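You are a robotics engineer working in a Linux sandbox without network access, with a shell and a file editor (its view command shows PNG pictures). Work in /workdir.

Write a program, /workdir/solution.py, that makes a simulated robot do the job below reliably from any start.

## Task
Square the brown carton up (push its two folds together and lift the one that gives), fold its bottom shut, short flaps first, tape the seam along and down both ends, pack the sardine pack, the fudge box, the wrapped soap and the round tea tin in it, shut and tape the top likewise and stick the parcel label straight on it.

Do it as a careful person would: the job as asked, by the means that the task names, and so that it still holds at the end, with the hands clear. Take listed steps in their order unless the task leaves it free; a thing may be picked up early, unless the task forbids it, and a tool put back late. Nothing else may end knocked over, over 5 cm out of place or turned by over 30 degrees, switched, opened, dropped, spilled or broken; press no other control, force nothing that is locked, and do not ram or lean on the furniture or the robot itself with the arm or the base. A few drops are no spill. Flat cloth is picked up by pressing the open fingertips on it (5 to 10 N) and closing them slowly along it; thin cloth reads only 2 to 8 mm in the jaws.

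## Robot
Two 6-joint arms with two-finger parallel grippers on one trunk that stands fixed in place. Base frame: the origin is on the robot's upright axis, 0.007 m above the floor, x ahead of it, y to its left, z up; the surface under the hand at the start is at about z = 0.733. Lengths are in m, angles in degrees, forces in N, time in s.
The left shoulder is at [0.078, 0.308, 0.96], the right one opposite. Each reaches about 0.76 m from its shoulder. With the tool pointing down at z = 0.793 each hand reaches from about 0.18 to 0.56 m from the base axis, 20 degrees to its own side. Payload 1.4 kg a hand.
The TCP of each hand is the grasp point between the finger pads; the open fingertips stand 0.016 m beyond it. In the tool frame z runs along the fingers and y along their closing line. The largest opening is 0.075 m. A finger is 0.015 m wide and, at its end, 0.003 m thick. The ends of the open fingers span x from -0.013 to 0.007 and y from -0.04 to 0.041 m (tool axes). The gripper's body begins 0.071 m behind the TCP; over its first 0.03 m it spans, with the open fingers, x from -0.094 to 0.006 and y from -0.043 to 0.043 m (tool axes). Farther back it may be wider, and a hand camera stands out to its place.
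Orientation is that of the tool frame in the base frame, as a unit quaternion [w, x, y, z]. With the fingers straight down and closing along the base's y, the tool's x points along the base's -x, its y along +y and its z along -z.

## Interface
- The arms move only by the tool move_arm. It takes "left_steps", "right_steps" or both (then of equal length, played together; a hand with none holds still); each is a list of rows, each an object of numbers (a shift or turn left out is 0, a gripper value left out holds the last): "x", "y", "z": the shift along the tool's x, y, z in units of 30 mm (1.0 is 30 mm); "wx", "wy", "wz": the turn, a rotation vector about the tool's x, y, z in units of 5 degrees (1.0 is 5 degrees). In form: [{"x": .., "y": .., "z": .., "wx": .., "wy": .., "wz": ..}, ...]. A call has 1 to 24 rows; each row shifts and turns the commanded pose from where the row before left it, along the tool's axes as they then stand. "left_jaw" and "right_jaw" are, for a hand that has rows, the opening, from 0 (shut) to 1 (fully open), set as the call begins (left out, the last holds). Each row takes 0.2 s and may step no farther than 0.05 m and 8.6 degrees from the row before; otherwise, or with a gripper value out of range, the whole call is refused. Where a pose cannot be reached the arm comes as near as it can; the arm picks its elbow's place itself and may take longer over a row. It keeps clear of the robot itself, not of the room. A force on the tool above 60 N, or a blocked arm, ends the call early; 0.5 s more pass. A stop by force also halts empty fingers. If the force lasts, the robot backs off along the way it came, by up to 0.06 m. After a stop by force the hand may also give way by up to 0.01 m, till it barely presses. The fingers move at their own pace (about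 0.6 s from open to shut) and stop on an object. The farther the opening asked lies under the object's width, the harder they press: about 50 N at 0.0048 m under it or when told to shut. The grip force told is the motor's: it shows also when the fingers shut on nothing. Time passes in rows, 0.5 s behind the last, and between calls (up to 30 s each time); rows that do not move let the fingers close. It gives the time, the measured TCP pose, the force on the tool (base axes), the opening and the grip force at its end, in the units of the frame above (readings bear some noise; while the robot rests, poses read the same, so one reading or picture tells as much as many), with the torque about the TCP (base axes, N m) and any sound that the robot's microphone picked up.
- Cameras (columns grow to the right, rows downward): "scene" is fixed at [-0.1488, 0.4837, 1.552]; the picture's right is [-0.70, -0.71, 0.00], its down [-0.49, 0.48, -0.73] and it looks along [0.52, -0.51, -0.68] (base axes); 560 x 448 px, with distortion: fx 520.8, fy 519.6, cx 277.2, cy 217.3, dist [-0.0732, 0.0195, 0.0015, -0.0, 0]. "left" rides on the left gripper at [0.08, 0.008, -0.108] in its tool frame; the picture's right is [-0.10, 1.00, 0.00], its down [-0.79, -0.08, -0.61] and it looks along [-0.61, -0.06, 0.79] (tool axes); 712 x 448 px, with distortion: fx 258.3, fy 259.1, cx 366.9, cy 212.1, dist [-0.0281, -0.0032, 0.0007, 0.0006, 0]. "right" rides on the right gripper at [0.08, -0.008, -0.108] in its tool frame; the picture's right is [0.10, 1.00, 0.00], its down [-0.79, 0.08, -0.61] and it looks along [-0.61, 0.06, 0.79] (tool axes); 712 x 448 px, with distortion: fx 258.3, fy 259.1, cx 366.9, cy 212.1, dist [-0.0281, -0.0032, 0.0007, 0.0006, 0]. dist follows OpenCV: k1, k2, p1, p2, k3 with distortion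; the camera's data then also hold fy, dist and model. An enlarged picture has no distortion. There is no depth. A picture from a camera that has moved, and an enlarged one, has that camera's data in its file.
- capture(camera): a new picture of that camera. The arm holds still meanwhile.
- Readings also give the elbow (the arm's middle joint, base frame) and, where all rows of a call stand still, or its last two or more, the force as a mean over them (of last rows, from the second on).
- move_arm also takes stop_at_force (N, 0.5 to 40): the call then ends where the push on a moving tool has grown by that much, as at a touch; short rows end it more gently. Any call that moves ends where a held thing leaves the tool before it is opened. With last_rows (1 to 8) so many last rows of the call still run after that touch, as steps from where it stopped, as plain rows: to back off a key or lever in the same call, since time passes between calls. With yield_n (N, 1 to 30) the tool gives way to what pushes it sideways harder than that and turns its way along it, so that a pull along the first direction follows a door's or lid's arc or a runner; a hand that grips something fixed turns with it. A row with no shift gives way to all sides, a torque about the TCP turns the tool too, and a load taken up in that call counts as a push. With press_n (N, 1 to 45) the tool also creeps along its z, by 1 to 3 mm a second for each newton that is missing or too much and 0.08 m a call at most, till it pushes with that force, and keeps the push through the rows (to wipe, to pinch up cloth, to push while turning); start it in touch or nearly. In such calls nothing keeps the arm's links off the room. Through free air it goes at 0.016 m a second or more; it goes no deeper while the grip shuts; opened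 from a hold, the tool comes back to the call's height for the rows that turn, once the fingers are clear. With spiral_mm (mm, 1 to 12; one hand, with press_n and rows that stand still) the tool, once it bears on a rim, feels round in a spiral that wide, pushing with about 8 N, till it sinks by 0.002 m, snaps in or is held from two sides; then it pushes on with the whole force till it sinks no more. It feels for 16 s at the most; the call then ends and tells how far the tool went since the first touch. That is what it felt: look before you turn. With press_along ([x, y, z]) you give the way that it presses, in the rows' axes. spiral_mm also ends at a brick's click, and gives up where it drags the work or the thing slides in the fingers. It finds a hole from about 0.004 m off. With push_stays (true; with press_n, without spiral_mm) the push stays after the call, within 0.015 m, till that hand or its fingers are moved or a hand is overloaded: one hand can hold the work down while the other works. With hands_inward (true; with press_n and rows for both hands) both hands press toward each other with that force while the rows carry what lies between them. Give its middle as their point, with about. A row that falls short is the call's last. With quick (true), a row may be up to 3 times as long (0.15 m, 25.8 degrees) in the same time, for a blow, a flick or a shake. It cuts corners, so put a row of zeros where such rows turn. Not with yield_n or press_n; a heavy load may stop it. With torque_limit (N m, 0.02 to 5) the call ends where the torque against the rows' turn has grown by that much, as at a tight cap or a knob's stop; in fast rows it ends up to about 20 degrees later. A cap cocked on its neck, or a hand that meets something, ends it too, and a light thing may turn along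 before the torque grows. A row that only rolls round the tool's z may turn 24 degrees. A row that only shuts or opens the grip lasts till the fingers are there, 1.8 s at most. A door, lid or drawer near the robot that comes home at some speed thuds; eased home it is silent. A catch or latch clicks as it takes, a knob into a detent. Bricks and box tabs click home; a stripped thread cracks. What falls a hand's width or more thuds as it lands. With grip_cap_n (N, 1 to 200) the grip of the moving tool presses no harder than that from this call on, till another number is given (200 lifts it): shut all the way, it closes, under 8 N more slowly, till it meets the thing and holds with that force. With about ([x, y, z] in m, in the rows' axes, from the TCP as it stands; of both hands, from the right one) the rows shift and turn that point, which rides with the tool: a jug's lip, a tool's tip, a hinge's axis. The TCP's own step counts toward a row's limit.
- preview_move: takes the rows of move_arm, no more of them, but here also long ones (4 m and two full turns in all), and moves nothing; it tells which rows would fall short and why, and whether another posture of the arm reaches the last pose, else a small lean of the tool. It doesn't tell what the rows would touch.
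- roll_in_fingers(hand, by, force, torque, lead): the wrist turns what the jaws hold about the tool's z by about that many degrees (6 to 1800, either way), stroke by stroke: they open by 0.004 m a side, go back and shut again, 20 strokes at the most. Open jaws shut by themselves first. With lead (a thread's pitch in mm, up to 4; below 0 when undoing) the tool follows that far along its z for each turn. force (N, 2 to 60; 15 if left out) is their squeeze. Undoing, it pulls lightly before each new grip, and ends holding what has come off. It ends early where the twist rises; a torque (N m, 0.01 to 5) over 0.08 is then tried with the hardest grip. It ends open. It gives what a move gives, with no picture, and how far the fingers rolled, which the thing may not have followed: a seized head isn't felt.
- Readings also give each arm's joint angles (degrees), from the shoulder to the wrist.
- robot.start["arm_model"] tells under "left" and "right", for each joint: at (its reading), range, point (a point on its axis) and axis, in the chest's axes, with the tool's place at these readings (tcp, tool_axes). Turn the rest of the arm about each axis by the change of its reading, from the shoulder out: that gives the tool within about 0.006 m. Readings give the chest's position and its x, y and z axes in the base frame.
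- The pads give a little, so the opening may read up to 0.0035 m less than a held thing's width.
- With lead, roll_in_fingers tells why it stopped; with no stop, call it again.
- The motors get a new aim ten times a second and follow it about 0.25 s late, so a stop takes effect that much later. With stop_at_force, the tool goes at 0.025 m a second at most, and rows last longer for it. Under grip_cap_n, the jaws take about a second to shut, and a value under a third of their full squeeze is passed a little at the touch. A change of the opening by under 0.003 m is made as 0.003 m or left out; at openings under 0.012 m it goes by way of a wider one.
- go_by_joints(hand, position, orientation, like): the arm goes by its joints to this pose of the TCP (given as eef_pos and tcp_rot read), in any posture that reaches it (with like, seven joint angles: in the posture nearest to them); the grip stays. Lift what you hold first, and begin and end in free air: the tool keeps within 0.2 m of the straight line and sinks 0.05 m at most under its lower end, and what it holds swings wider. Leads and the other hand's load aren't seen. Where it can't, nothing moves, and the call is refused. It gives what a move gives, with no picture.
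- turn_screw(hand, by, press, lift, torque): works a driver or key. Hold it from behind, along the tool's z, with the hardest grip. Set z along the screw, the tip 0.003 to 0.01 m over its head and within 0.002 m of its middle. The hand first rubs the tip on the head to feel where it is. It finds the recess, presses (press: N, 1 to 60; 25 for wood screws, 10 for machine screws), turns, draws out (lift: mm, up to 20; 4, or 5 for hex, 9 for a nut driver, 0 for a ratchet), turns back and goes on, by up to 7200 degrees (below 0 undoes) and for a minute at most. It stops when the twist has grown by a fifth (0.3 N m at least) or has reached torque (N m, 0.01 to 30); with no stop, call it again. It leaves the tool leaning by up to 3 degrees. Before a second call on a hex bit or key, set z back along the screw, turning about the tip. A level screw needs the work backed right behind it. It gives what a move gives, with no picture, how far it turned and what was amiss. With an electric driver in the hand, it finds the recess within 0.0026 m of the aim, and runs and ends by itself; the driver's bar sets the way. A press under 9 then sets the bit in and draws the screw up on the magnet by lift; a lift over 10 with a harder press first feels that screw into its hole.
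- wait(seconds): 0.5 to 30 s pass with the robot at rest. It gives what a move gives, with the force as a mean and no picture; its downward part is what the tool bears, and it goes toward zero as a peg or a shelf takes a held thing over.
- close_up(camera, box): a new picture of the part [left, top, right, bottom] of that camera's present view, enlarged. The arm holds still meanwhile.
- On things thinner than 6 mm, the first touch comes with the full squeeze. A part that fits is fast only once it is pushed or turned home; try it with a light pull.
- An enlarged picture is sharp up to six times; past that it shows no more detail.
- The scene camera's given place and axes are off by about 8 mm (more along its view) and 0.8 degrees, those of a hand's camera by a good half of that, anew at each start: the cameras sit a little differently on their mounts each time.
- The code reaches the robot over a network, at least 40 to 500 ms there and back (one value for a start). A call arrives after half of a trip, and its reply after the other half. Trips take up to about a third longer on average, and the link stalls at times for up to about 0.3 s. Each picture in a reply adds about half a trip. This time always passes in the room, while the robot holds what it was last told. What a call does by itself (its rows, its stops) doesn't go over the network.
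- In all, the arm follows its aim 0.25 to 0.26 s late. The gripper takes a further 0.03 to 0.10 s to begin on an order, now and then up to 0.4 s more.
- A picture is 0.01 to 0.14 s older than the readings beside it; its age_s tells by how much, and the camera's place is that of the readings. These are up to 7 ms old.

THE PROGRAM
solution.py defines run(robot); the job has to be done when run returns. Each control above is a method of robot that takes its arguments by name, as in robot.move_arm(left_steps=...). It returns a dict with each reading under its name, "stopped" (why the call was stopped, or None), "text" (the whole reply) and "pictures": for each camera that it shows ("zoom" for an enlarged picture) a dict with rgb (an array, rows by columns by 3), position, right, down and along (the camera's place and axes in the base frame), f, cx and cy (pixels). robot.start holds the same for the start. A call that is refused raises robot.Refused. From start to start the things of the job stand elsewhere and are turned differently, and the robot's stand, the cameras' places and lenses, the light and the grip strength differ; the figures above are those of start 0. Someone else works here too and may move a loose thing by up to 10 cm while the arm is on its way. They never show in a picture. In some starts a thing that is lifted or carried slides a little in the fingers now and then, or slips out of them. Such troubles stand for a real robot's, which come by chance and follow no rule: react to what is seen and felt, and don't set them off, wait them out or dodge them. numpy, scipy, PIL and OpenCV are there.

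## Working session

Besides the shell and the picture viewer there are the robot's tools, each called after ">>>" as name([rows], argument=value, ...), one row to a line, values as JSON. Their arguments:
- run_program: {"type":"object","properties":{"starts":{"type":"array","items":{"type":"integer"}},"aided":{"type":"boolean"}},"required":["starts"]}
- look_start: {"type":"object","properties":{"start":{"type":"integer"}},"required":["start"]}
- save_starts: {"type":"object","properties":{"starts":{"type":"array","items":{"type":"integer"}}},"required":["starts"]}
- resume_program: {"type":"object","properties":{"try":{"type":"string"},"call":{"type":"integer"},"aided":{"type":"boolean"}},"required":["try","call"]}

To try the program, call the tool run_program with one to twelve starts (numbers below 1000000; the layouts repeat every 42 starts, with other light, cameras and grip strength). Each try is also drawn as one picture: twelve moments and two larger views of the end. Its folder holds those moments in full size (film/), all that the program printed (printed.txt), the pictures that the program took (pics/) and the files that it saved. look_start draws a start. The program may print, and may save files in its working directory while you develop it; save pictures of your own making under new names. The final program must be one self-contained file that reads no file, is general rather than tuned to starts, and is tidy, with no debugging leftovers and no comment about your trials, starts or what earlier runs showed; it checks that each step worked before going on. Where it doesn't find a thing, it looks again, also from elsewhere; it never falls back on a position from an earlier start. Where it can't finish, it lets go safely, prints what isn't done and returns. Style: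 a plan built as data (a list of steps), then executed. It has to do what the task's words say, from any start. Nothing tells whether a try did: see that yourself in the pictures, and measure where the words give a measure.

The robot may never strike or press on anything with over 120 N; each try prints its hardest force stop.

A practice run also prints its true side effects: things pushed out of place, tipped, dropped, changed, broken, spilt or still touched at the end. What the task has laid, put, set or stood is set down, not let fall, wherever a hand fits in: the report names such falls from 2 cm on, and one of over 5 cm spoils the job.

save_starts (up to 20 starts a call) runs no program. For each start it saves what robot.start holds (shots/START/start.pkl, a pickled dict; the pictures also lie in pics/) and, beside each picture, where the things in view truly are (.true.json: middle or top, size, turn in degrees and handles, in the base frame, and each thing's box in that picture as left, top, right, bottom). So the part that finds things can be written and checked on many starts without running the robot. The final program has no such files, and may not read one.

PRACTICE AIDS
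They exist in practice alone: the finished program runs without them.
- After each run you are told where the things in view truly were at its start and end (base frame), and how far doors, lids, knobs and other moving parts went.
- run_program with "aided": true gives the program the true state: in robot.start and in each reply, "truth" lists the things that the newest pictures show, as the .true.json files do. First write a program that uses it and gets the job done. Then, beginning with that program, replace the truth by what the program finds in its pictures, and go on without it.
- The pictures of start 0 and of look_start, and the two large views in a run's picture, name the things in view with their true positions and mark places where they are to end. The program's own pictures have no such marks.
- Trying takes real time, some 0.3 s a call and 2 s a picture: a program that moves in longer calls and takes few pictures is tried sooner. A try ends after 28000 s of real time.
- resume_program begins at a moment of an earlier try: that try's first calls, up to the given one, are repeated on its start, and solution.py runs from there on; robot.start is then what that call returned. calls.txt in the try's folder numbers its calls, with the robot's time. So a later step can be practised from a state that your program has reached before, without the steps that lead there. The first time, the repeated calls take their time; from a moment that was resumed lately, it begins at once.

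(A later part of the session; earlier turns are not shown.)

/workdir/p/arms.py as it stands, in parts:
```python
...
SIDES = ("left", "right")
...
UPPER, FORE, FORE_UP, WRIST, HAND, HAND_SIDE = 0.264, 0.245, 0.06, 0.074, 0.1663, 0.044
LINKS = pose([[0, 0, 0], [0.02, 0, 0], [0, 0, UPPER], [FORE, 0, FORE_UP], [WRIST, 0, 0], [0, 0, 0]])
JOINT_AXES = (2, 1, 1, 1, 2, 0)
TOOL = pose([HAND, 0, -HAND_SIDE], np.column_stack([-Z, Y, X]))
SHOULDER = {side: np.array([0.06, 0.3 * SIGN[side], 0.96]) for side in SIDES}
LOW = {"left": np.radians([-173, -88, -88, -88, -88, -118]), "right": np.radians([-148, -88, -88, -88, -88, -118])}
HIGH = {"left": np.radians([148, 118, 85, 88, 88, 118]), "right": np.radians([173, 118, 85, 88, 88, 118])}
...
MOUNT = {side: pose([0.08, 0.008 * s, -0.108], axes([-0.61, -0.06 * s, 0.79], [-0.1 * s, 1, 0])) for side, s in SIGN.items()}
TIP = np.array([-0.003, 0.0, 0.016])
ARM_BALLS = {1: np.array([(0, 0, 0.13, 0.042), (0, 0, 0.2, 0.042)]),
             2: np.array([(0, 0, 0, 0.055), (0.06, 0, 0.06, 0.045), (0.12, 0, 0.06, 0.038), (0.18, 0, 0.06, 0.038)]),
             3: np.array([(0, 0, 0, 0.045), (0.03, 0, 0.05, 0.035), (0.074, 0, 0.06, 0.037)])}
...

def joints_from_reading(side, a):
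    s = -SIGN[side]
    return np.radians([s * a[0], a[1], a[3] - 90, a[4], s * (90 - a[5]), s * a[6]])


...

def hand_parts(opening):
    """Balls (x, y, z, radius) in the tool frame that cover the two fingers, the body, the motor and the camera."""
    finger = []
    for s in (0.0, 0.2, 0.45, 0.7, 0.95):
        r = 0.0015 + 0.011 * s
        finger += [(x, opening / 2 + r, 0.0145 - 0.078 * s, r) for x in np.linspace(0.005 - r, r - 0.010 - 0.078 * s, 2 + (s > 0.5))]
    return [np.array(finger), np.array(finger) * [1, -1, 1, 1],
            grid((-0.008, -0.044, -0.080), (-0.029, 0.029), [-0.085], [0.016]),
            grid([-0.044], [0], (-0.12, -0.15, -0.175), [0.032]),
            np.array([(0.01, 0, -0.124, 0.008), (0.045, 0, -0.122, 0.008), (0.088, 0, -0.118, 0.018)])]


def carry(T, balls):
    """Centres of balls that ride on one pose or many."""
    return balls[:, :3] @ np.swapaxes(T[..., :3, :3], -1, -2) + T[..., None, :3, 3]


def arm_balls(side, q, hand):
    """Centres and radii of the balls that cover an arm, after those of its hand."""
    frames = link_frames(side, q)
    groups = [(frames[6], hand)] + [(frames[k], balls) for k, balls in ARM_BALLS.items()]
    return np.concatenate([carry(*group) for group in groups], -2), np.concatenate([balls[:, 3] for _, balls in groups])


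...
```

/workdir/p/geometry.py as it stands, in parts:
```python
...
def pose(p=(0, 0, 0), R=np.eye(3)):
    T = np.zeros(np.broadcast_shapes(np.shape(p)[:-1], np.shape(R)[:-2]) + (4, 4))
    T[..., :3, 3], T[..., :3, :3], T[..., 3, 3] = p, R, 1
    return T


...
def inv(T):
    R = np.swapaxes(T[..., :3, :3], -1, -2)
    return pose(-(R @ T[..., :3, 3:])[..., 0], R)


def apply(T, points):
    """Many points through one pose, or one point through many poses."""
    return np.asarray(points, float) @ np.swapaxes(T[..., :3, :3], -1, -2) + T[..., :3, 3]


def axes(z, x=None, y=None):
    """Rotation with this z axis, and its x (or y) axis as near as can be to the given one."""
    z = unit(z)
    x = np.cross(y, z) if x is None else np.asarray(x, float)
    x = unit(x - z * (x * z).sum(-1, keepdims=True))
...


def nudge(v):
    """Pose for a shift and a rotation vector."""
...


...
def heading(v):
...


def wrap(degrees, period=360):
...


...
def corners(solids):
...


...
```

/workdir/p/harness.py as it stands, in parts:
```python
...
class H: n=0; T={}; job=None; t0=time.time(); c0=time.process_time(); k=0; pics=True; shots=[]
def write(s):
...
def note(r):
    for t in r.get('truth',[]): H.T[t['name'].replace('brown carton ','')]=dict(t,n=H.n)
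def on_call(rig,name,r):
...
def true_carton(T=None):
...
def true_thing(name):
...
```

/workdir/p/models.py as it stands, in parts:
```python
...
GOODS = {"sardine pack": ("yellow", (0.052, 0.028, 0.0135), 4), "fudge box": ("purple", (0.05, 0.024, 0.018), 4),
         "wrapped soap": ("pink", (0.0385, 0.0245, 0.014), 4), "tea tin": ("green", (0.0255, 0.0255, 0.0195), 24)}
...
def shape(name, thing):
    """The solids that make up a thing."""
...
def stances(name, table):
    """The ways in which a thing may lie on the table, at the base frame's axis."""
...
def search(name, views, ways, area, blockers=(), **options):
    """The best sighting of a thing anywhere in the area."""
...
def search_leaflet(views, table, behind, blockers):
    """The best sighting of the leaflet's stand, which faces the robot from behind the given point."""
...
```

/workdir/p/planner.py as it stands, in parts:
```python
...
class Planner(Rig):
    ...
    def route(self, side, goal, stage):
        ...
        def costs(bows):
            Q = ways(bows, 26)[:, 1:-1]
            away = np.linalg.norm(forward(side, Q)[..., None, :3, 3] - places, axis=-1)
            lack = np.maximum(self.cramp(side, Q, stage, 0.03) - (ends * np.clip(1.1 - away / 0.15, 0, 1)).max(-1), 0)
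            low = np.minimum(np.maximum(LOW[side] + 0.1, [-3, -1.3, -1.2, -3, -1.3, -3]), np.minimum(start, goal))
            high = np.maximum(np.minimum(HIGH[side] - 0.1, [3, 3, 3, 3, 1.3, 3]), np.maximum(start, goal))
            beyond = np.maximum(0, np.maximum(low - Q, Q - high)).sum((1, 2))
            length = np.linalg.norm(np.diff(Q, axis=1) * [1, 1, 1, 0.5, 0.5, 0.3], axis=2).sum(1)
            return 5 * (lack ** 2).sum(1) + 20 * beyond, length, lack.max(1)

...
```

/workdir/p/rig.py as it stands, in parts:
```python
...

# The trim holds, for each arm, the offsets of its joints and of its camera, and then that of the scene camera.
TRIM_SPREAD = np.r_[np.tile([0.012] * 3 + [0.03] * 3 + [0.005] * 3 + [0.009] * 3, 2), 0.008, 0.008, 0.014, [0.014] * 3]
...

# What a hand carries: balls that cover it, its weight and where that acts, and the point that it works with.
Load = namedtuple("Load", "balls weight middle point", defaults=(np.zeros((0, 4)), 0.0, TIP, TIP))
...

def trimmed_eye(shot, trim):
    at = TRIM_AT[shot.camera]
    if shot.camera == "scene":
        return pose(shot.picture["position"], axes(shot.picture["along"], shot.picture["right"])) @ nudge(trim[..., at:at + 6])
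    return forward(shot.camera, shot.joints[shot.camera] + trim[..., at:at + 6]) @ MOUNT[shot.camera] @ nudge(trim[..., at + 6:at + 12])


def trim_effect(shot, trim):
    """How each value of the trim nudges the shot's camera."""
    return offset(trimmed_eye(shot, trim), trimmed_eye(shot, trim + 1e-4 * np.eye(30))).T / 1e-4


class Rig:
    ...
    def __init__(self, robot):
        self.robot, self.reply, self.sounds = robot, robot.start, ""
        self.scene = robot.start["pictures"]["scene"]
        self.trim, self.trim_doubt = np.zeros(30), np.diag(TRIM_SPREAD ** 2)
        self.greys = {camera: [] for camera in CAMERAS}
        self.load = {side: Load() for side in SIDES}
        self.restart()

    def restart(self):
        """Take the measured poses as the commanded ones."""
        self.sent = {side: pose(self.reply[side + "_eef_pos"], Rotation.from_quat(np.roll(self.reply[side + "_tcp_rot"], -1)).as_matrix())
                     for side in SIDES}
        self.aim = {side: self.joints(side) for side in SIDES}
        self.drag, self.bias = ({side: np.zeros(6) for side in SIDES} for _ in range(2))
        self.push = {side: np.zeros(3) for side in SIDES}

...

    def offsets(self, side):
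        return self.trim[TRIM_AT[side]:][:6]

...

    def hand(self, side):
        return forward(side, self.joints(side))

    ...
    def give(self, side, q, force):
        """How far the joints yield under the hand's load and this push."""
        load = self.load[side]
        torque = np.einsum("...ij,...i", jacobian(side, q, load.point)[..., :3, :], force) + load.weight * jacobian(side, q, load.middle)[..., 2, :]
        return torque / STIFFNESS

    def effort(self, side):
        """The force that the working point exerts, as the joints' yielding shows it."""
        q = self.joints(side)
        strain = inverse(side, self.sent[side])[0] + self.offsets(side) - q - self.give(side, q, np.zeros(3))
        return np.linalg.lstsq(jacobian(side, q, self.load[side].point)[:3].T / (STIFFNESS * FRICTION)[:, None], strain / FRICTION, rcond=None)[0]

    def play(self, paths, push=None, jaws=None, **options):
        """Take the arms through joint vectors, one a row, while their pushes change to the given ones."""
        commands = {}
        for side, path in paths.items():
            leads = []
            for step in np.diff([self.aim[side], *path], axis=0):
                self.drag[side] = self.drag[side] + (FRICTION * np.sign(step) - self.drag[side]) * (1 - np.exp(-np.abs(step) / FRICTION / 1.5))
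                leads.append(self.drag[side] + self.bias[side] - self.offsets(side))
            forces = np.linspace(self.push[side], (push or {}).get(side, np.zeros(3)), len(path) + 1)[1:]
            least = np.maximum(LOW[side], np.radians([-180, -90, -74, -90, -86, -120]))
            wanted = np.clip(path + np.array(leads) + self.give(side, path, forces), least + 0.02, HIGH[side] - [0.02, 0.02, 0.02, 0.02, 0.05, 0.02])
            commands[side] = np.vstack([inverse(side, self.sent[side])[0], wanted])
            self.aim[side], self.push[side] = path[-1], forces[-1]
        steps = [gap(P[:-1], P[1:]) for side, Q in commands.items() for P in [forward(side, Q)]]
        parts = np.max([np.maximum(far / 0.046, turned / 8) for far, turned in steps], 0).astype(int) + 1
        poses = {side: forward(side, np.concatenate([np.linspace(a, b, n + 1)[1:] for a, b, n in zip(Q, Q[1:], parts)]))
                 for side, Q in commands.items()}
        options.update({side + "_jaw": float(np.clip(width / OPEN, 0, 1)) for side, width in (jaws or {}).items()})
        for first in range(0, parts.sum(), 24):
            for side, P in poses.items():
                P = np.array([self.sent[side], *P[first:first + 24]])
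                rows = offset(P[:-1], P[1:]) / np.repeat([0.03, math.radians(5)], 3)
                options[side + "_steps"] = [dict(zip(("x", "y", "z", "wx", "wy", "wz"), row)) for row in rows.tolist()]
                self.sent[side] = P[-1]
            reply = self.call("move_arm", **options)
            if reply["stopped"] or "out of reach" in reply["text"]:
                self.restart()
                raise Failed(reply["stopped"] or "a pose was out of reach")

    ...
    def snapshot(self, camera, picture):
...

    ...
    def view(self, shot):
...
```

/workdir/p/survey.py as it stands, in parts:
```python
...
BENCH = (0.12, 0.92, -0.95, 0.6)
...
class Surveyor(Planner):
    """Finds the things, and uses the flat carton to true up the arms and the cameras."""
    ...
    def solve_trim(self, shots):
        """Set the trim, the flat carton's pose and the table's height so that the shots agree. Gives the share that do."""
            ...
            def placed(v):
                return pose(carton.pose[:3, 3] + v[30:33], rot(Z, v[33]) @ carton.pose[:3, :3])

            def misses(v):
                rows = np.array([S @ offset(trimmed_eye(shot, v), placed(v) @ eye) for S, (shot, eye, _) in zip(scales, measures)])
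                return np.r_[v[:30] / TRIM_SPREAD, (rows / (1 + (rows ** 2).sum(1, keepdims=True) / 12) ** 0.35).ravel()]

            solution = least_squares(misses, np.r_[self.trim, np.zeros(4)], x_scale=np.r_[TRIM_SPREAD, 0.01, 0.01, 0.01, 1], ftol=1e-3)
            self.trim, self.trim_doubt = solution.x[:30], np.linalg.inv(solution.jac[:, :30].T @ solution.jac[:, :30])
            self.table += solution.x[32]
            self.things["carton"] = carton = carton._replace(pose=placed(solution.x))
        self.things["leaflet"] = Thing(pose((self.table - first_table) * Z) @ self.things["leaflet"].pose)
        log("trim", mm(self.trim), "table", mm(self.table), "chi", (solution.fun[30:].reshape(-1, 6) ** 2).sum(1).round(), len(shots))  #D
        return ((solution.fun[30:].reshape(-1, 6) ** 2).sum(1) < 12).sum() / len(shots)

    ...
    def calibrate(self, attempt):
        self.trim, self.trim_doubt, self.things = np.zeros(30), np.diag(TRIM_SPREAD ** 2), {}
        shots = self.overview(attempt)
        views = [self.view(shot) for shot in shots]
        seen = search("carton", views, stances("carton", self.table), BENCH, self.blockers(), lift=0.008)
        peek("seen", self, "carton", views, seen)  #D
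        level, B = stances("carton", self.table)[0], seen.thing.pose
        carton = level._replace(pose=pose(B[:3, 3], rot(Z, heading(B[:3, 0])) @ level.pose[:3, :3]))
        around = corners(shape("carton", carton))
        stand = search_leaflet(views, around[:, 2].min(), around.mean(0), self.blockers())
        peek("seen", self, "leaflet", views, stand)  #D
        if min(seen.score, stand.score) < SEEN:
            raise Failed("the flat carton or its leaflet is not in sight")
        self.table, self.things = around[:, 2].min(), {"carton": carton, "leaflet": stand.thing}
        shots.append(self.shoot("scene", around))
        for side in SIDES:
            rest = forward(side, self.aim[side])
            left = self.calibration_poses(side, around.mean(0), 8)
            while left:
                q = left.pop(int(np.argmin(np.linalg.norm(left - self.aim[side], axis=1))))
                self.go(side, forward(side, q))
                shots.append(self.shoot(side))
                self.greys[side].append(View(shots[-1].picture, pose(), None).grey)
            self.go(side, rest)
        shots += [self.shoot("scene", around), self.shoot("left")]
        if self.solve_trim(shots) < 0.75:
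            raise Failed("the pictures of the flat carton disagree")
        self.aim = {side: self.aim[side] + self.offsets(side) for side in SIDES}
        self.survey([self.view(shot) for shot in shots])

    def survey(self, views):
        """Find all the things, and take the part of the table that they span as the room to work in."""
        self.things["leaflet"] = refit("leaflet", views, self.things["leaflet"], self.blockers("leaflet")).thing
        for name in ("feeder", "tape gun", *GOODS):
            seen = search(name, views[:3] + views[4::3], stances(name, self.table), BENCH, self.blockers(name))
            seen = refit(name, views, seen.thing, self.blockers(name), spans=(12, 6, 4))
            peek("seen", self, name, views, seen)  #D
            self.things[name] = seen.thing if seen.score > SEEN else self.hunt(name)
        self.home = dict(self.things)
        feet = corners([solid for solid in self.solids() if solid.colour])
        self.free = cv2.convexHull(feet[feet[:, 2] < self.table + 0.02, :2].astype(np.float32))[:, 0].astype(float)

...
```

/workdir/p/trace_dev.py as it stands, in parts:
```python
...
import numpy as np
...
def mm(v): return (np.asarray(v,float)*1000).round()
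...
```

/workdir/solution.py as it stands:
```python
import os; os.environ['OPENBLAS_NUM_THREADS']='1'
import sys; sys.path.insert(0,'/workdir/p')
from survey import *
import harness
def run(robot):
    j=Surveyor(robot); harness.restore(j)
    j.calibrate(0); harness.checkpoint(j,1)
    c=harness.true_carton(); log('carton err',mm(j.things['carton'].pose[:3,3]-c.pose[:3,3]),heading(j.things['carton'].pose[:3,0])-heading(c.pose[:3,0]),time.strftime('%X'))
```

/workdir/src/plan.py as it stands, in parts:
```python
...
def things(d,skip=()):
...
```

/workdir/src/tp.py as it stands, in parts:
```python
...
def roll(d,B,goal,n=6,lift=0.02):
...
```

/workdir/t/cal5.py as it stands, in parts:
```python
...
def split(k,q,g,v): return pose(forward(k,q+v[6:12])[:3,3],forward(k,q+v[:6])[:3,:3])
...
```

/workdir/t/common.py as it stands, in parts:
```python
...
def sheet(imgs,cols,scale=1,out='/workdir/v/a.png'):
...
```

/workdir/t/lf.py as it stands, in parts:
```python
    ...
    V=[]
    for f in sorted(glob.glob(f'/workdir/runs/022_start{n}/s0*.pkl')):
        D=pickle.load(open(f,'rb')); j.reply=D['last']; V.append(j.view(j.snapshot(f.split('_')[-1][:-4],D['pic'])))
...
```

```bash
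cd /workdir; python3 - <<'E'
import re
s=open('p/arms.py').read()
a=s.index('def joints_from_reading'); b=s.index('def hand_parts'); c=s.index('def arm_balls')
head=s[:a]; mid=s[b:c]
head=head.replace('TIP = np.array','TRUE_AT = np.radians([0, 10, 16, 64, 0, 0])\nTIP = np.array')
s=head+mid+'''class Arm:
    """An arm's geometry. Its trim holds the offsets of its joints, and nudges of its camera and of its stand.

    The stand is placed so that the offsets leave the TCP where it is read in the posture TRUE_AT.
    Joint vectors, poses and trims may be single or come in arrays."""

    def __init__(self, side, trim=np.zeros(18)):
        self.side, self.offsets, self.mount = side, trim[..., :6], MOUNT[side] @ nudge(trim[..., 6:12])
        self.stand = pose(SHOULDER[side])
        read, bare = (self.forward(q)[..., :3, 3] for q in (TRUE_AT, TRUE_AT + self.offsets))
        self.stand = pose(read) @ nudge(trim[..., 12:]) @ pose(-bare) @ self.stand

    def frames(self, q):
        """Frames of the six links and of the tool."""
        q = np.asarray(q)
        T, frames, cos, sin = self.stand, [], np.cos(q), np.sin(q)
        for n, k in enumerate(JOINT_AXES):
            M = LINKS[n] + np.zeros(q.shape[:-1] + (1, 1))
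            i, j = (k + 1) % 3, (k + 2) % 3
            M[..., i, i], M[..., j, j], M[..., j, i], M[..., i, j] = cos[..., n], cos[..., n], sin[..., n], -sin[..., n]
            T = T @ M
            frames.append(T)
        return frames + [T @ TOOL]

    def forward(self, q):
        return self.frames(q)[-1]

    def jacobian(self, q, point):
        """How a point of the tool shifts with each joint."""
        frames = self.frames(q)
        w = np.stack([F[..., :3, k] for F, k in zip(frames, JOINT_AXES)], -1)
        return np.cross(w, apply(frames[-1], point)[..., None] - np.stack([F[..., :3, 3] for F in frames[:6]], -1), axis=-2)

    def inverse(self, T):
        """Joints for tool poses, and their least margin to a limit in degrees (below 0: out of reach)."""
        T = inv(self.stand) @ T
        x, y, z = (np.moveaxis(T[..., :3, k], -1, 0) for k in range(3))
        w = np.moveaxis(apply(T, [-HAND_SIDE, 0, -HAND]), -1, 0)
        q1 = np.arctan2(w[1], w[0])
        c, s = np.cos(q1), np.sin(q1)
        pitch = np.arctan2(-z[2], c * z[0] + s * z[1])
        q5 = np.arcsin(np.clip(c * z[1] - s * z[0], -1, 1))
        r = np.hypot(w[0], w[1]) - 0.02 - WRIST * np.cos(pitch)
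        h = w[2] + WRIST * np.sin(pitch)
        fore, d = math.hypot(FORE, FORE_UP), np.hypot(r, h)
        bend = np.arccos(np.clip((d * d - UPPER ** 2 - fore ** 2) / (2 * UPPER * fore), -1, 1))
        q2 = np.arctan2(r, h) - np.arctan2(fore * np.sin(bend), UPPER + fore * np.cos(bend))
        q3 = bend - math.pi / 2 + math.atan2(FORE_UP, FORE)
        q4 = wrap(pitch - q2 - q3, 2 * math.pi)
        up = np.array([c * np.sin(pitch), s * np.sin(pitch), np.cos(pitch)])
        q = np.stack([q1, q2, q3, q4, q5, np.arctan2((up * y).sum(0), -(up * x).sum(0))], -1)
        low, high = self.limits()
        return q, np.minimum(np.degrees(np.minimum(q - low, high - q).min(-1)), 500 * (UPPER + fore - d))

    def limits(self):
        return LOW[self.side] + np.maximum(self.offsets, 0), HIGH[self.side] + np.minimum(self.offsets, 0)

    def balls(self, q, hand):
        """Centres and radii of the balls that cover the arm, after those of its hand."""
        frames = self.frames(q)
        groups = [(frames[6], hand)] + [(frames[k], balls) for k, balls in ARM_BALLS.items()]
        return np.concatenate([carry(*group) for group in groups], -2), np.concatenate([balls[:, 3] for _, balls in groups])

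    def lumps(self, q, opening, own_camera):
        """Convex groups of balls that hide things from a camera."""
        frames = self.frames(q)
        parts = hand_parts(opening)
        parts[:3] = [part * [1, 1, 1, 0] + np.c_[0 * r, 0.3 * r * np.sign(part[:, 1]), 0 * r, 1.3 * r] for part in parts[:3] for r in [part[:, 3]]]
        groups = [(frames[6], part) for part in parts[:4 if own_camera else 5]]
        groups += [(frames[0], np.array([(0, 0, -0.1, 0.05), (0.01, 0, 0, 0.055)])), (frames[2], ARM_BALLS[2]),
                   (frames[1], np.array([(0, 0, 0, 0.045), (0, 0, UPPER, 0.045)])), (frames[3], ARM_BALLS[3])]
        return [(carry(*group), group[1][:, 3] + (0.003 if own_camera else 0.01)) for group in groups]


AS_READ = {side: Arm(side) for side in SIDES}
'''
open('p/arms.py','w').write(s)

def conv(s):
    s=re.sub(r'\b(forward|inverse|jacobian)\((side|other), ',r'self.arms[\2].\1(',s)
    s=re.sub(r'\blink_frames\((side|other), ',r'self.arms[\1].frames(',s)
    s=re.sub(r'\barm_(balls|lumps)\((side|other), ',r'self.arms[\2].\1(',s)
    return s
s=open('p/rig.py').read()
s=s.replace('inverse(side, self.sent[side])','AS_READ[side].inverse(self.sent[side])').replace('for P in [forward(side, Q)]]','for P in [AS_READ[side].forward(Q)]]').replace('poses = {side: forward(side, np','poses = {side: AS_READ[side].forward(np')
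s=conv(s)
s=s.replace(s[s.index('# The trim holds'):s.index('# What a hand carries')],'''# The whole trim holds that of each arm, and then the scene camera's nudge.
ARM_SPREAD = np.repeat([0.009, 0.04, 0.0045, 0.007, 0.0025, 0.007], 3)
TRIM_SPREAD = np.r_[ARM_SPREAD, ARM_SPREAD, 0.008, 0.008, 0.014, [0.014] * 3]
TRIM_OF = {"left": slice(0, 18), "right": slice(18, 36), "scene": slice(36, 42)}

''')
s=s.replace(s[s.index('def trimmed_eye'):s.index('def trim_effect')],'''def trimmed_eye(shot, trim):
    own = trim[..., TRIM_OF[shot.camera]]
    if shot.camera == "scene":
        return pose(shot.picture["position"], axes(shot.picture["along"], shot.picture["right"])) @ nudge(own)
    arm = Arm(shot.camera, own)
    return arm.forward(shot.joints[shot.camera] + arm.offsets) @ arm.mount


''')
s=s.replace('np.eye(30)','np.eye(len(trim))')
s=s.replace('self.trim, self.trim_doubt = np.zeros(30), np.diag(TRIM_SPREAD ** 2)','self.set_trim(0 * TRIM_SPREAD, np.diag(TRIM_SPREAD ** 2))')
s=s.replace(s[s.index('    def restart'):s.index('        self.aim = {side: self.joints')],'''    def set_trim(self, trim, doubt):
        self.trim, self.trim_doubt = trim, doubt
        self.arms = {side: Arm(side, trim[TRIM_OF[side]]) for side in SIDES}

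    def restart(self):
        """Take the measured poses as the commanded ones."""
        self.sent = {side: self.reading(side) for side in SIDES}
''')
s=s.replace(s[s.index('    def offsets'):s.index('    def hand(')],'''    def reading(self, side):
        return pose(self.reply[side + "_eef_pos"], Rotation.from_quat(np.roll(self.reply[side + "_tcp_rot"], -1)).as_matrix())

    def joints(self, side):
        return AS_READ[side].inverse(self.reading(side))[0] + self.arms[side].offsets

''')
s=s.replace('self.offsets(side)','self.arms[side].offsets').replace('load.point)[..., :3, :]','load.point)').replace('self.load[side].point)[:3].T','self.load[side].point).T')
open('p/rig.py','w').write(s)
s=conv(open('p/planner.py').read())
s=s.replace('LOW[side] + 0.1','self.arms[side].limits()[0] + 0.1').replace('HIGH[side] - 0.1','self.arms[side].limits()[1] - 0.1')
open('p/planner.py','w').write(s)
s=conv(open('p/survey.py').read())
s=s.replace('self.offsets(side)','self.arms[side].offsets').replace('v[30:33]','v[-4:-1]').replace('v[33]','v[-1]').replace('v[:30]','v[:-4]').replace('solution.x[32]','solution.x[-2]').replace('solution.fun[30:]','solution.fun[len(TRIM_SPREAD):]')
s=s.replace('self.trim, self.trim_doubt = solution.x[:30], np.linalg.inv(solution.jac[:, :30].T @ solution.jac[:, :30])','self.set_trim(solution.x[:-4], np.linalg.inv(solution.jac[:, :-4].T @ solution.jac[:, :-4]))')
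s=s.replace('        self.trim, self.trim_doubt, self.things = np.zeros(30), np.diag(TRIM_SPREAD ** 2), {}\n','        self.set_trim(0 * TRIM_SPREAD, np.diag(TRIM_SPREAD ** 2))\n        self.restart()\n        self.things = {}\n')
open('p/survey.py','w').write(s)
E
cat > t/cal7.py <<'E'
from common import *
from survey import *
import harness
st=pickle.load(open('/workdir/shots/9/start.pkl','rb'))
class Fake: start=st; Refused=KeyError
for R in sorted(sum([glob.glob(f'/workdir/runs/{a}_start*') for a in sys.argv[1:]],[])):
    j=Surveyor(Fake()); d,_,_,T=pickle.load(open(R+'/ck01.pkl','rb')); j.things=d['things']; j.table=d['table']; j.greys=d['greys']; shots=[]; c=harness.true_carton(T)
    for f in sorted(glob.glob(R+'/shot*.pkl')):
        D=pickle.load(open(f,'rb')); j.reply=D['last']; p=D['pic']
        cam=min(SIDES,key=lambda k:np.linalg.norm(np.array(p['position'])-j.reply[k+'_eef_pos']))
        if p['position'][2]>1.5 and p['position'][0]<0: cam='scene'
        shots.append(j.snapshot(cam,p))
    t=time.time(); print(j.solve_trim(shots),time.time()-t); B=j.things['carton'].pose; print(mm((B-c.pose)[:3,3]),heading(B[:3,0])-heading(c.pose[:3,0]))
E
cd t; python3 cal7.py 046
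```

```text
trim [1 5 -3 26 -5 -25 -0 0 -3 8 4 3 -1 2 -0 1 -3 1 2 5 4 84 -1 52 -0 -1 3 3 -1 0 0 -2 0 5 -11 1 -7 1 -2 6 -6 9] table 734 chi [2 5 0 0 2 2 2 3 6 3 8 1 5 2 2 2 3 7 4 4 0 2] 22
1.0 5.492349624633789
[-1. -3.  1.] 0.1563382458292324
trim [-4 9 -1 10 10 -67 1 1 -6 -5 0 -3 0 0 -1 -1 -7 -2 4 11 -1 55 -24 -1 -1 2 -2 3 4 3 -0 -0 1 0 -5 3 -0 -0 -0 -0 -0 -0] table 745 chi [1 3 4 4 2 6 1 2 3 9 1 7 7 4 3 4 2 7 2] 22
0.8636363636363636 5.276205778121948
[-1.  1. -0.] 0.17952602760601621
trim [-2 9 2 21 1 -62 -3 2 -3 -4 -3 -3 -0 2 1 -2 -7 -1 -1 0 1 35 -0 -10 -4 6 2 2 -1 -1 0 -2 -1 4 -6 -0 -0 0 0 -0 0 0] table 741 chi [4 2 5 3 2 8 1 4 4 1 4 3 5 2 3 3 1 1] 22
0.8181818181818182 4.73387885093689
[ 1. -1.  1.] -0.24150039202824303
```

```bash
cd /workdir; cat > t/mklay.py <<'E'
from common import *
from survey import *
import harness
st=pickle.load(open('/workdir/shots/9/start.pkl','rb'))
class Fake: start=st; Refused=KeyError
j=Surveyor(Fake()); L={}
for n in (0,1,2,3,5,6,7,8,10,11,16,18):
    V=[]
    for f in sorted(glob.glob(f'/workdir/runs/022_start{n}/s0*.pkl')):
        D=pickle.load(open(f,'rb')); j.reply=D['last']; V.append(j.view(j.snapshot(f.split('_')[-1][:-4],D['pic'])))
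    T=pickle.load(open(f'/workdir/runs/022_start{n}/st11.pkl','rb'))['T']; harness.H.T={k.replace('brown carton ',''):dict(v,n=0) for k,v in T.items()}
    th={k:harness.true_thing(k) for k in ('carton','feeder','tape gun',*GOODS)}; zt=T['brown carton']['centre'][2]-.002 if 'brown carton' in T else th['carton'].pose[2,3]-.089
    B=th['carton'].pose; th['carton']=th['carton']._replace(pose=pose([*B[:2,3],zt+.089],rot(Z,heading(B[:3,0]))@rot(X,90)))
    for k in th:
        if th[k] is None: th[k]=search(k,V,stances(k,zt),BENCH).thing; print(n,k)
    for k in GOODS: th[k].pose[2,3]=zt+GOODS[k][1][2]
    th['leaflet']=search_leaflet(V,zt,corners(shape('carton',th['carton'])).mean(0),TRUNK[:1]).thing; L[n]=(zt,th)
d=pickle.load(open('/workdir/runs/046_start9/ck01.pkl','rb'))[0]; L[9]=(d['table'],d['things'])
pickle.dump(L,open('lay.pkl','wb'))
E
cat >> t/common.py <<'E'
def topview(things,extra=(),tag='',S=380):
    img=np.full((int(.9*S),int(1.4*S),3),245,np.uint8); px=lambda P:(np.c_[.48-P[:,1],.95-P[:,0]]*S).astype(np.int32)
    for k in SIDES:
        for r in (.02,.5): cv2.circle(img,tuple(int(a) for a in px(SHOULDER[k][None])[0]),int(r*S),(190,190,190),1)
    cv2.line(img,(0,int(.79*S)),(999,int(.79*S)),(150,150,150),1)
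    C={'card':(170,120,60),'yellow':(220,190,0),'purple':(120,40,150),'pink':(240,130,160),'green':(30,130,50),'orange':(240,130,0),'blue':(30,80,200),'white':(0,170,170),'dark':(0,0,0),None:(150,150,150)}
    for s in [s for n,t in things.items() for s in shape(n,t)]+list(extra):
        P=apply(s.pose,PRISMS[s.sides][1].reshape(-1,3)*s.half); cv2.polylines(img,[cv2.convexHull(px(P))],True,C.get(s.colour,s.colour),1,cv2.LINE_AA)
    cv2.putText(img,tag,(5,22),0,0.7,(0,0,0),2); return img
E
cd t; python3 mklay.py; python3 -c "
from common import *
L=pickle.load(open('lay.pkl','rb')); sheet([topview(t,tag=str(n),S=290) for n,(z,t) in L.items()],4)"
```

```text
(no output)
```

View /workdir/v/a.png

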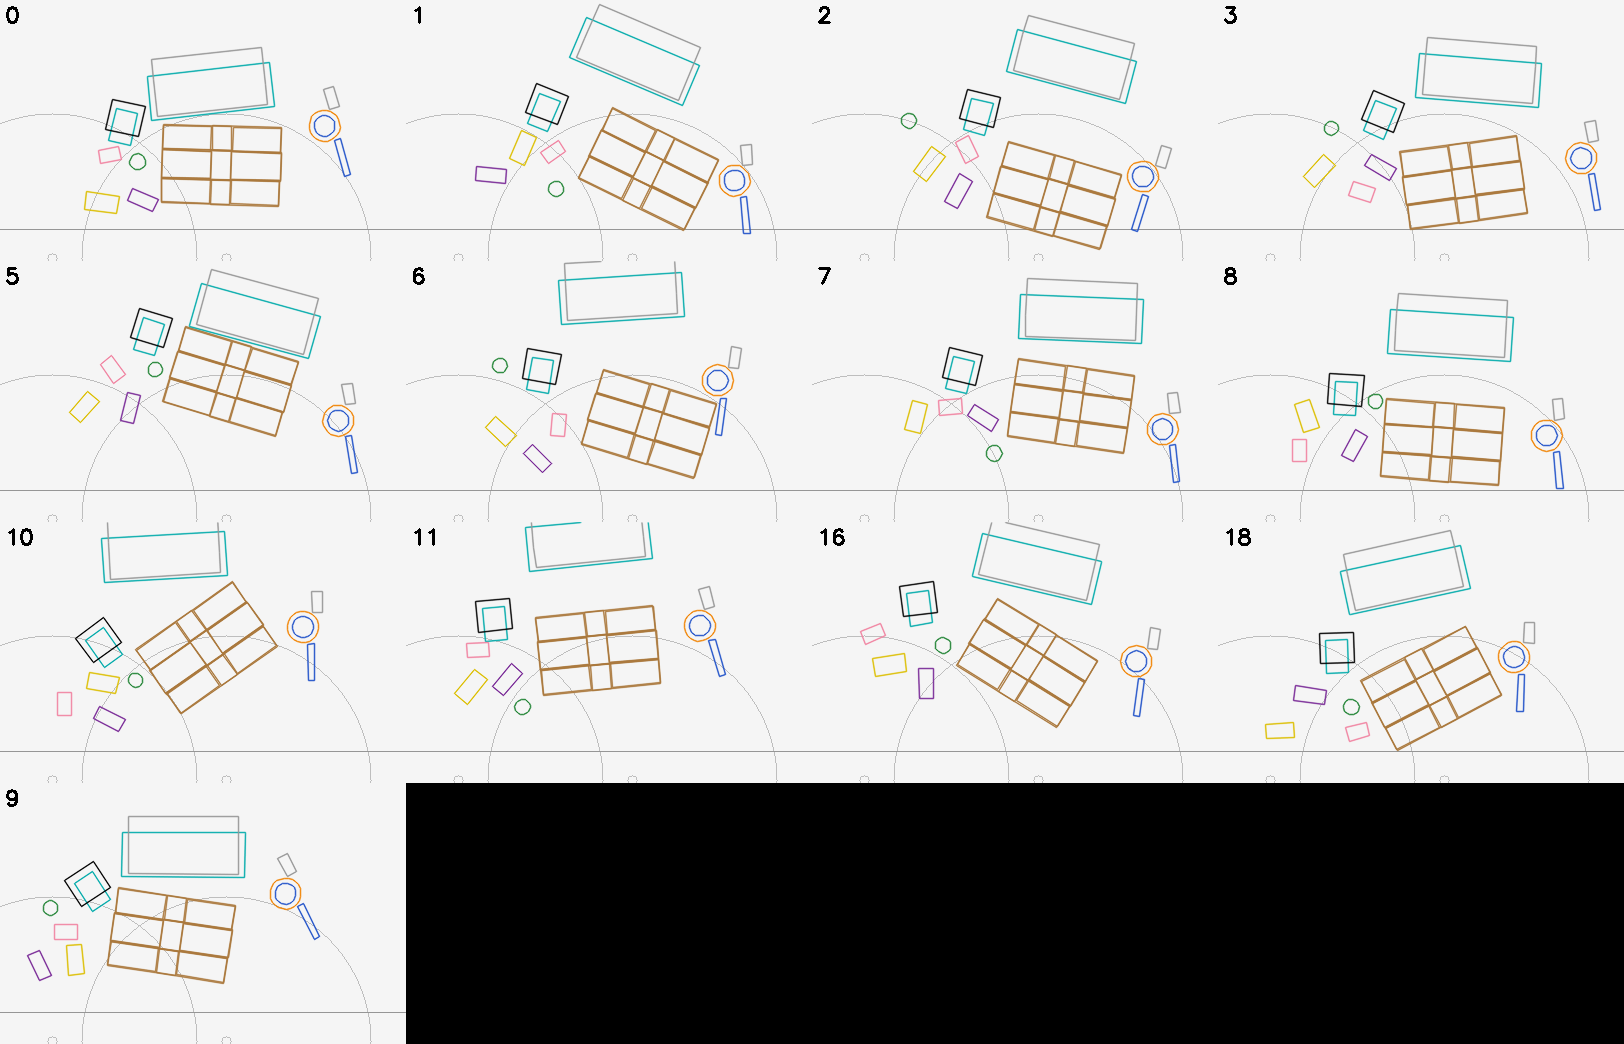

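```bash
cd /workdir; for r in 009_start9 024_start9 035_start9 040_start9; do echo "## $r"; tail -n +3 runs/$r/solution.py | cut -c1-260; done; grep -n "def tool\|def tilted\|def lean" -A4 src/*.py | head -20
```

```text
## 009_start9
def run(robot):
    d=Dev(robot,'006_start9/st9.pkl'); C=d.C; ey=C[:3,1]
    def hand(k,y,z,tilt):
        return C@tip([0,y,z],rot(X,-SIGN[k]*tilt)@axes(-Z,-X))
    L=hand('left',0.122,0.003,30); R=hand('right',-0.292,0.004,25)
    d.move(left=push('left',L,-6*ey-5*Z),right=push('right',R,4*ey-3*Z),v=0.07); sh(d,'left'); sh(d,'right')
    for f in (20,28,34,40,46):
        d.move(left=push('left',L,-0.6*f*ey-0.45*f*Z),right=push('right',hand('right',-0.290,0.008,25),f*ey+2*Z),v=0.07,hold=1); sh(d,'left',f); sh(d,'right'); d.angles()
        if d.T['left wall']['now']>6: break
    def arc(a,f,fl,r=0.168):
        t=math.radians(a)
        R=hand('right',-0.122-r*math.cos(t),-0.005+r*math.sin(t),25+min(a,90)*0.15)
        u=C[:3,:3]@unit([0,0.24+r*math.cos(t),-r*math.sin(t)])
        d.move(left=push('left',hand('left',0.122,0.003,30+max(0,a-80)*0.6),-fl*ey-(3+0.5*fl)*Z),right=push('right',R,f*u+2*Z),v=0.06); sh(d,'right',a); d.angles()
    for a,f,fl in ((12,24,14),(25,16,8),(40,11,5),(60,9,4),(75,8,3),(90,8,3)):
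        if a>d.T['left wall']['now']: arc(a,f,fl)
    d.zoom(apply(C,[0,-0.0,0.05]),0.28)
    if d.T['left wall']['now']<60: return
    for a in (85,75,65,55): arc(a,0,2)
    d.zoom(apply(C,[0,-0.0,0.05]),0.28)
    for a in (75,90,105,120): arc(a,8,2)
    d.zoom(apply(C,[0,-0.0,0.05]),0.28)
    for a in (110,95,80,65): arc(a,0,2)
    d.zoom(apply(C,[0,-0.0,0.05]),0.28)
    d.call('wait',seconds=10); d.angles(); d.save()
## 024_start9
def run(robot):
    d=Dev(robot,'023_start9/st35.pkl'); d.zt=zt=0.74
    B,c,f=state(d); R=axes([0.35,-0.5,-0.8],[-0.74,0.55,-0.38])
    def top(a,u=0.0): return base+ex*(u-0.17*np.cos(np.radians(a)))+Z*(0.004+0.17*np.sin(np.radians(a)))
    for t in (8,30):
        F0=carton_plates(B,c)['front'][0]; ex=unit(B[:3,0]*[1,1,0]); base=np.r_[F0[:2,3],zt+0.004]
        if c<130:
            d.move(left=tip(top(c)+0.02*Z,R))
            d.move(left=[push('left',tip(top(a),R),-7*Z+ex*2) for a in np.linspace(c,138,6)],v=0.08); state(d)
        d.call('wait',seconds=t)
        d.move(left=[tip(top(a),R) for a in np.linspace(135,100,5)]+[tip(top(95)+0.03*Z,R)],v=0.08); B,c,f=state(d,'free')
        for i in range(2): d.call('wait',seconds=5); B,c,f=state(d,'free'); d.save()
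        if c>86: break
    d.zoom(B[:3,3],0.3)
## 035_start9
def run(robot):
    d=Dev(robot,'034_start9/st142.pkl'); zt=d.zt; W=d.W; P=[0.39,-0.15,0.9]; e='bottom'
    B,c,f=state(d); R=B[:3,:3]@(carton(Dev(robot,'034_start9/st123.pkl'))[0][:3,:3].T)@d.H[:3,:3]
    R=axes(d.H[:3,2]-B[:3,1]*(B[:3,1]@d.H[:3,2]),y=B[:3,1]*np.sign(B[:3,1]@d.H[:3,1]))
    d.move(left=pose(0.08*Z)@d.H); B,c,f=state(d)
    H=d.H=tip(apply(B,[0.06,0,-0.0545]),R)
    d.move(left=pose(0.075*Z)@H); jsettle(d,'left',pose(0.065*Z)@H); servo(d,{'left':pose(0.03*Z)@H}); state(d); servo(d,{'left':H}); state(d)
    d.move(left=push('left',H,-16*Z)); B,c,f=state(d); sh(d,'left')
    GT=d.GT; RO=inv(GT)[:3,3]; COM=apply(inv(GT),[-0.115,0.045,0]); t=B[:3,0]; l=np.cross(Z,t); top=apply(B,[0,0,-0.0545])
    def at(s,h,al,F=(0,0)): return loads('right',pose(top+s*t+h*Z,rot(l,-al)@axes(l,-Z))@GT,[(4*Z,COM),(F[0]*t+F[1]*Z,RO)])
    def mv(s,h,al,F=(0,0),**k):
        d.move(right=at(s,h,al,F),v=0.08,**k); p=apply(d.pose('right'),RO)-top; log((s,h,al,F),'roller',(np.array([p@t,p@l,p[2]])*1000).round(),felt(d,'right',RO).round(1),np.degrees(d.q('right')).round()); state(d)
    d.move(right=pose(0.15*Z)@d.cmd['right']); d.move(right=at(-0.22,0.05,10),joint=True)
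    mv(-0.18,-0.02,10); mv(-0.16,-0.05,10); d.zoom(P,0.3); d.cap('left'); d.cap('right'); log(d.T['blue tape gun'])
## 040_start9
def run(robot):
    g=pickle.load(open('/workdir/runs/034_start9/st131.pkl','rb'))['T']['blue tape gun']
    d=Dev(robot,'039_start9/st193.pkl'); zt=d.zt; W=d.W; B,c,f=state(d)
    G=pose(g['centre'],rot(Z,g['yaw']))@pose([0.1405,-0.0495,0]); log(g)
    GT=d.GT; T=G@pose([-.195,.031,0],rot(Z,3))@pose([.195,-.031,0])@GT; COM=apply(inv(GT),[-0.115,0.045,0])
    L=lambda h,w=5:loads('right',pose(h*Z)@T,[(w*Z,COM)])
    d.move(right=L(0.08),joint=True); d.move(right=L(0.0,2),v=0.05); log(d.T['blue tape gun']); d.move(right=L(0.0,0),v=0.05); d.jaw('right',0.7,3); d.move(right=L(0.08,0)); log(d.T['blue tape gun'])
    p=apply(B,[-0.122,0,-0.02])
    go(d,'right',view(d,'right',p-0.16*B[:3,0]+0.12*Z-0.04*B[:3,1],p,boxes=W+plates(B,c,f)),W,plates(B,c,f)); d.cap('right'); state(d)
src/body.py:37:def tool_turns():
src/body.py-38-    """An even spread of tool orientations, from level to straight down."""
src/body.py-39-    n = np.arange(200) + 0.5
src/body.py-40-    z = 0.1 - 1.1 * n / len(n)
src/body.py-41-    ways = np.c_[np.sqrt(1 - z * z) * np.cos(2.39996 * n), np.sqrt(1 - z * z) * np.sin(2.39996 * n), z]
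```

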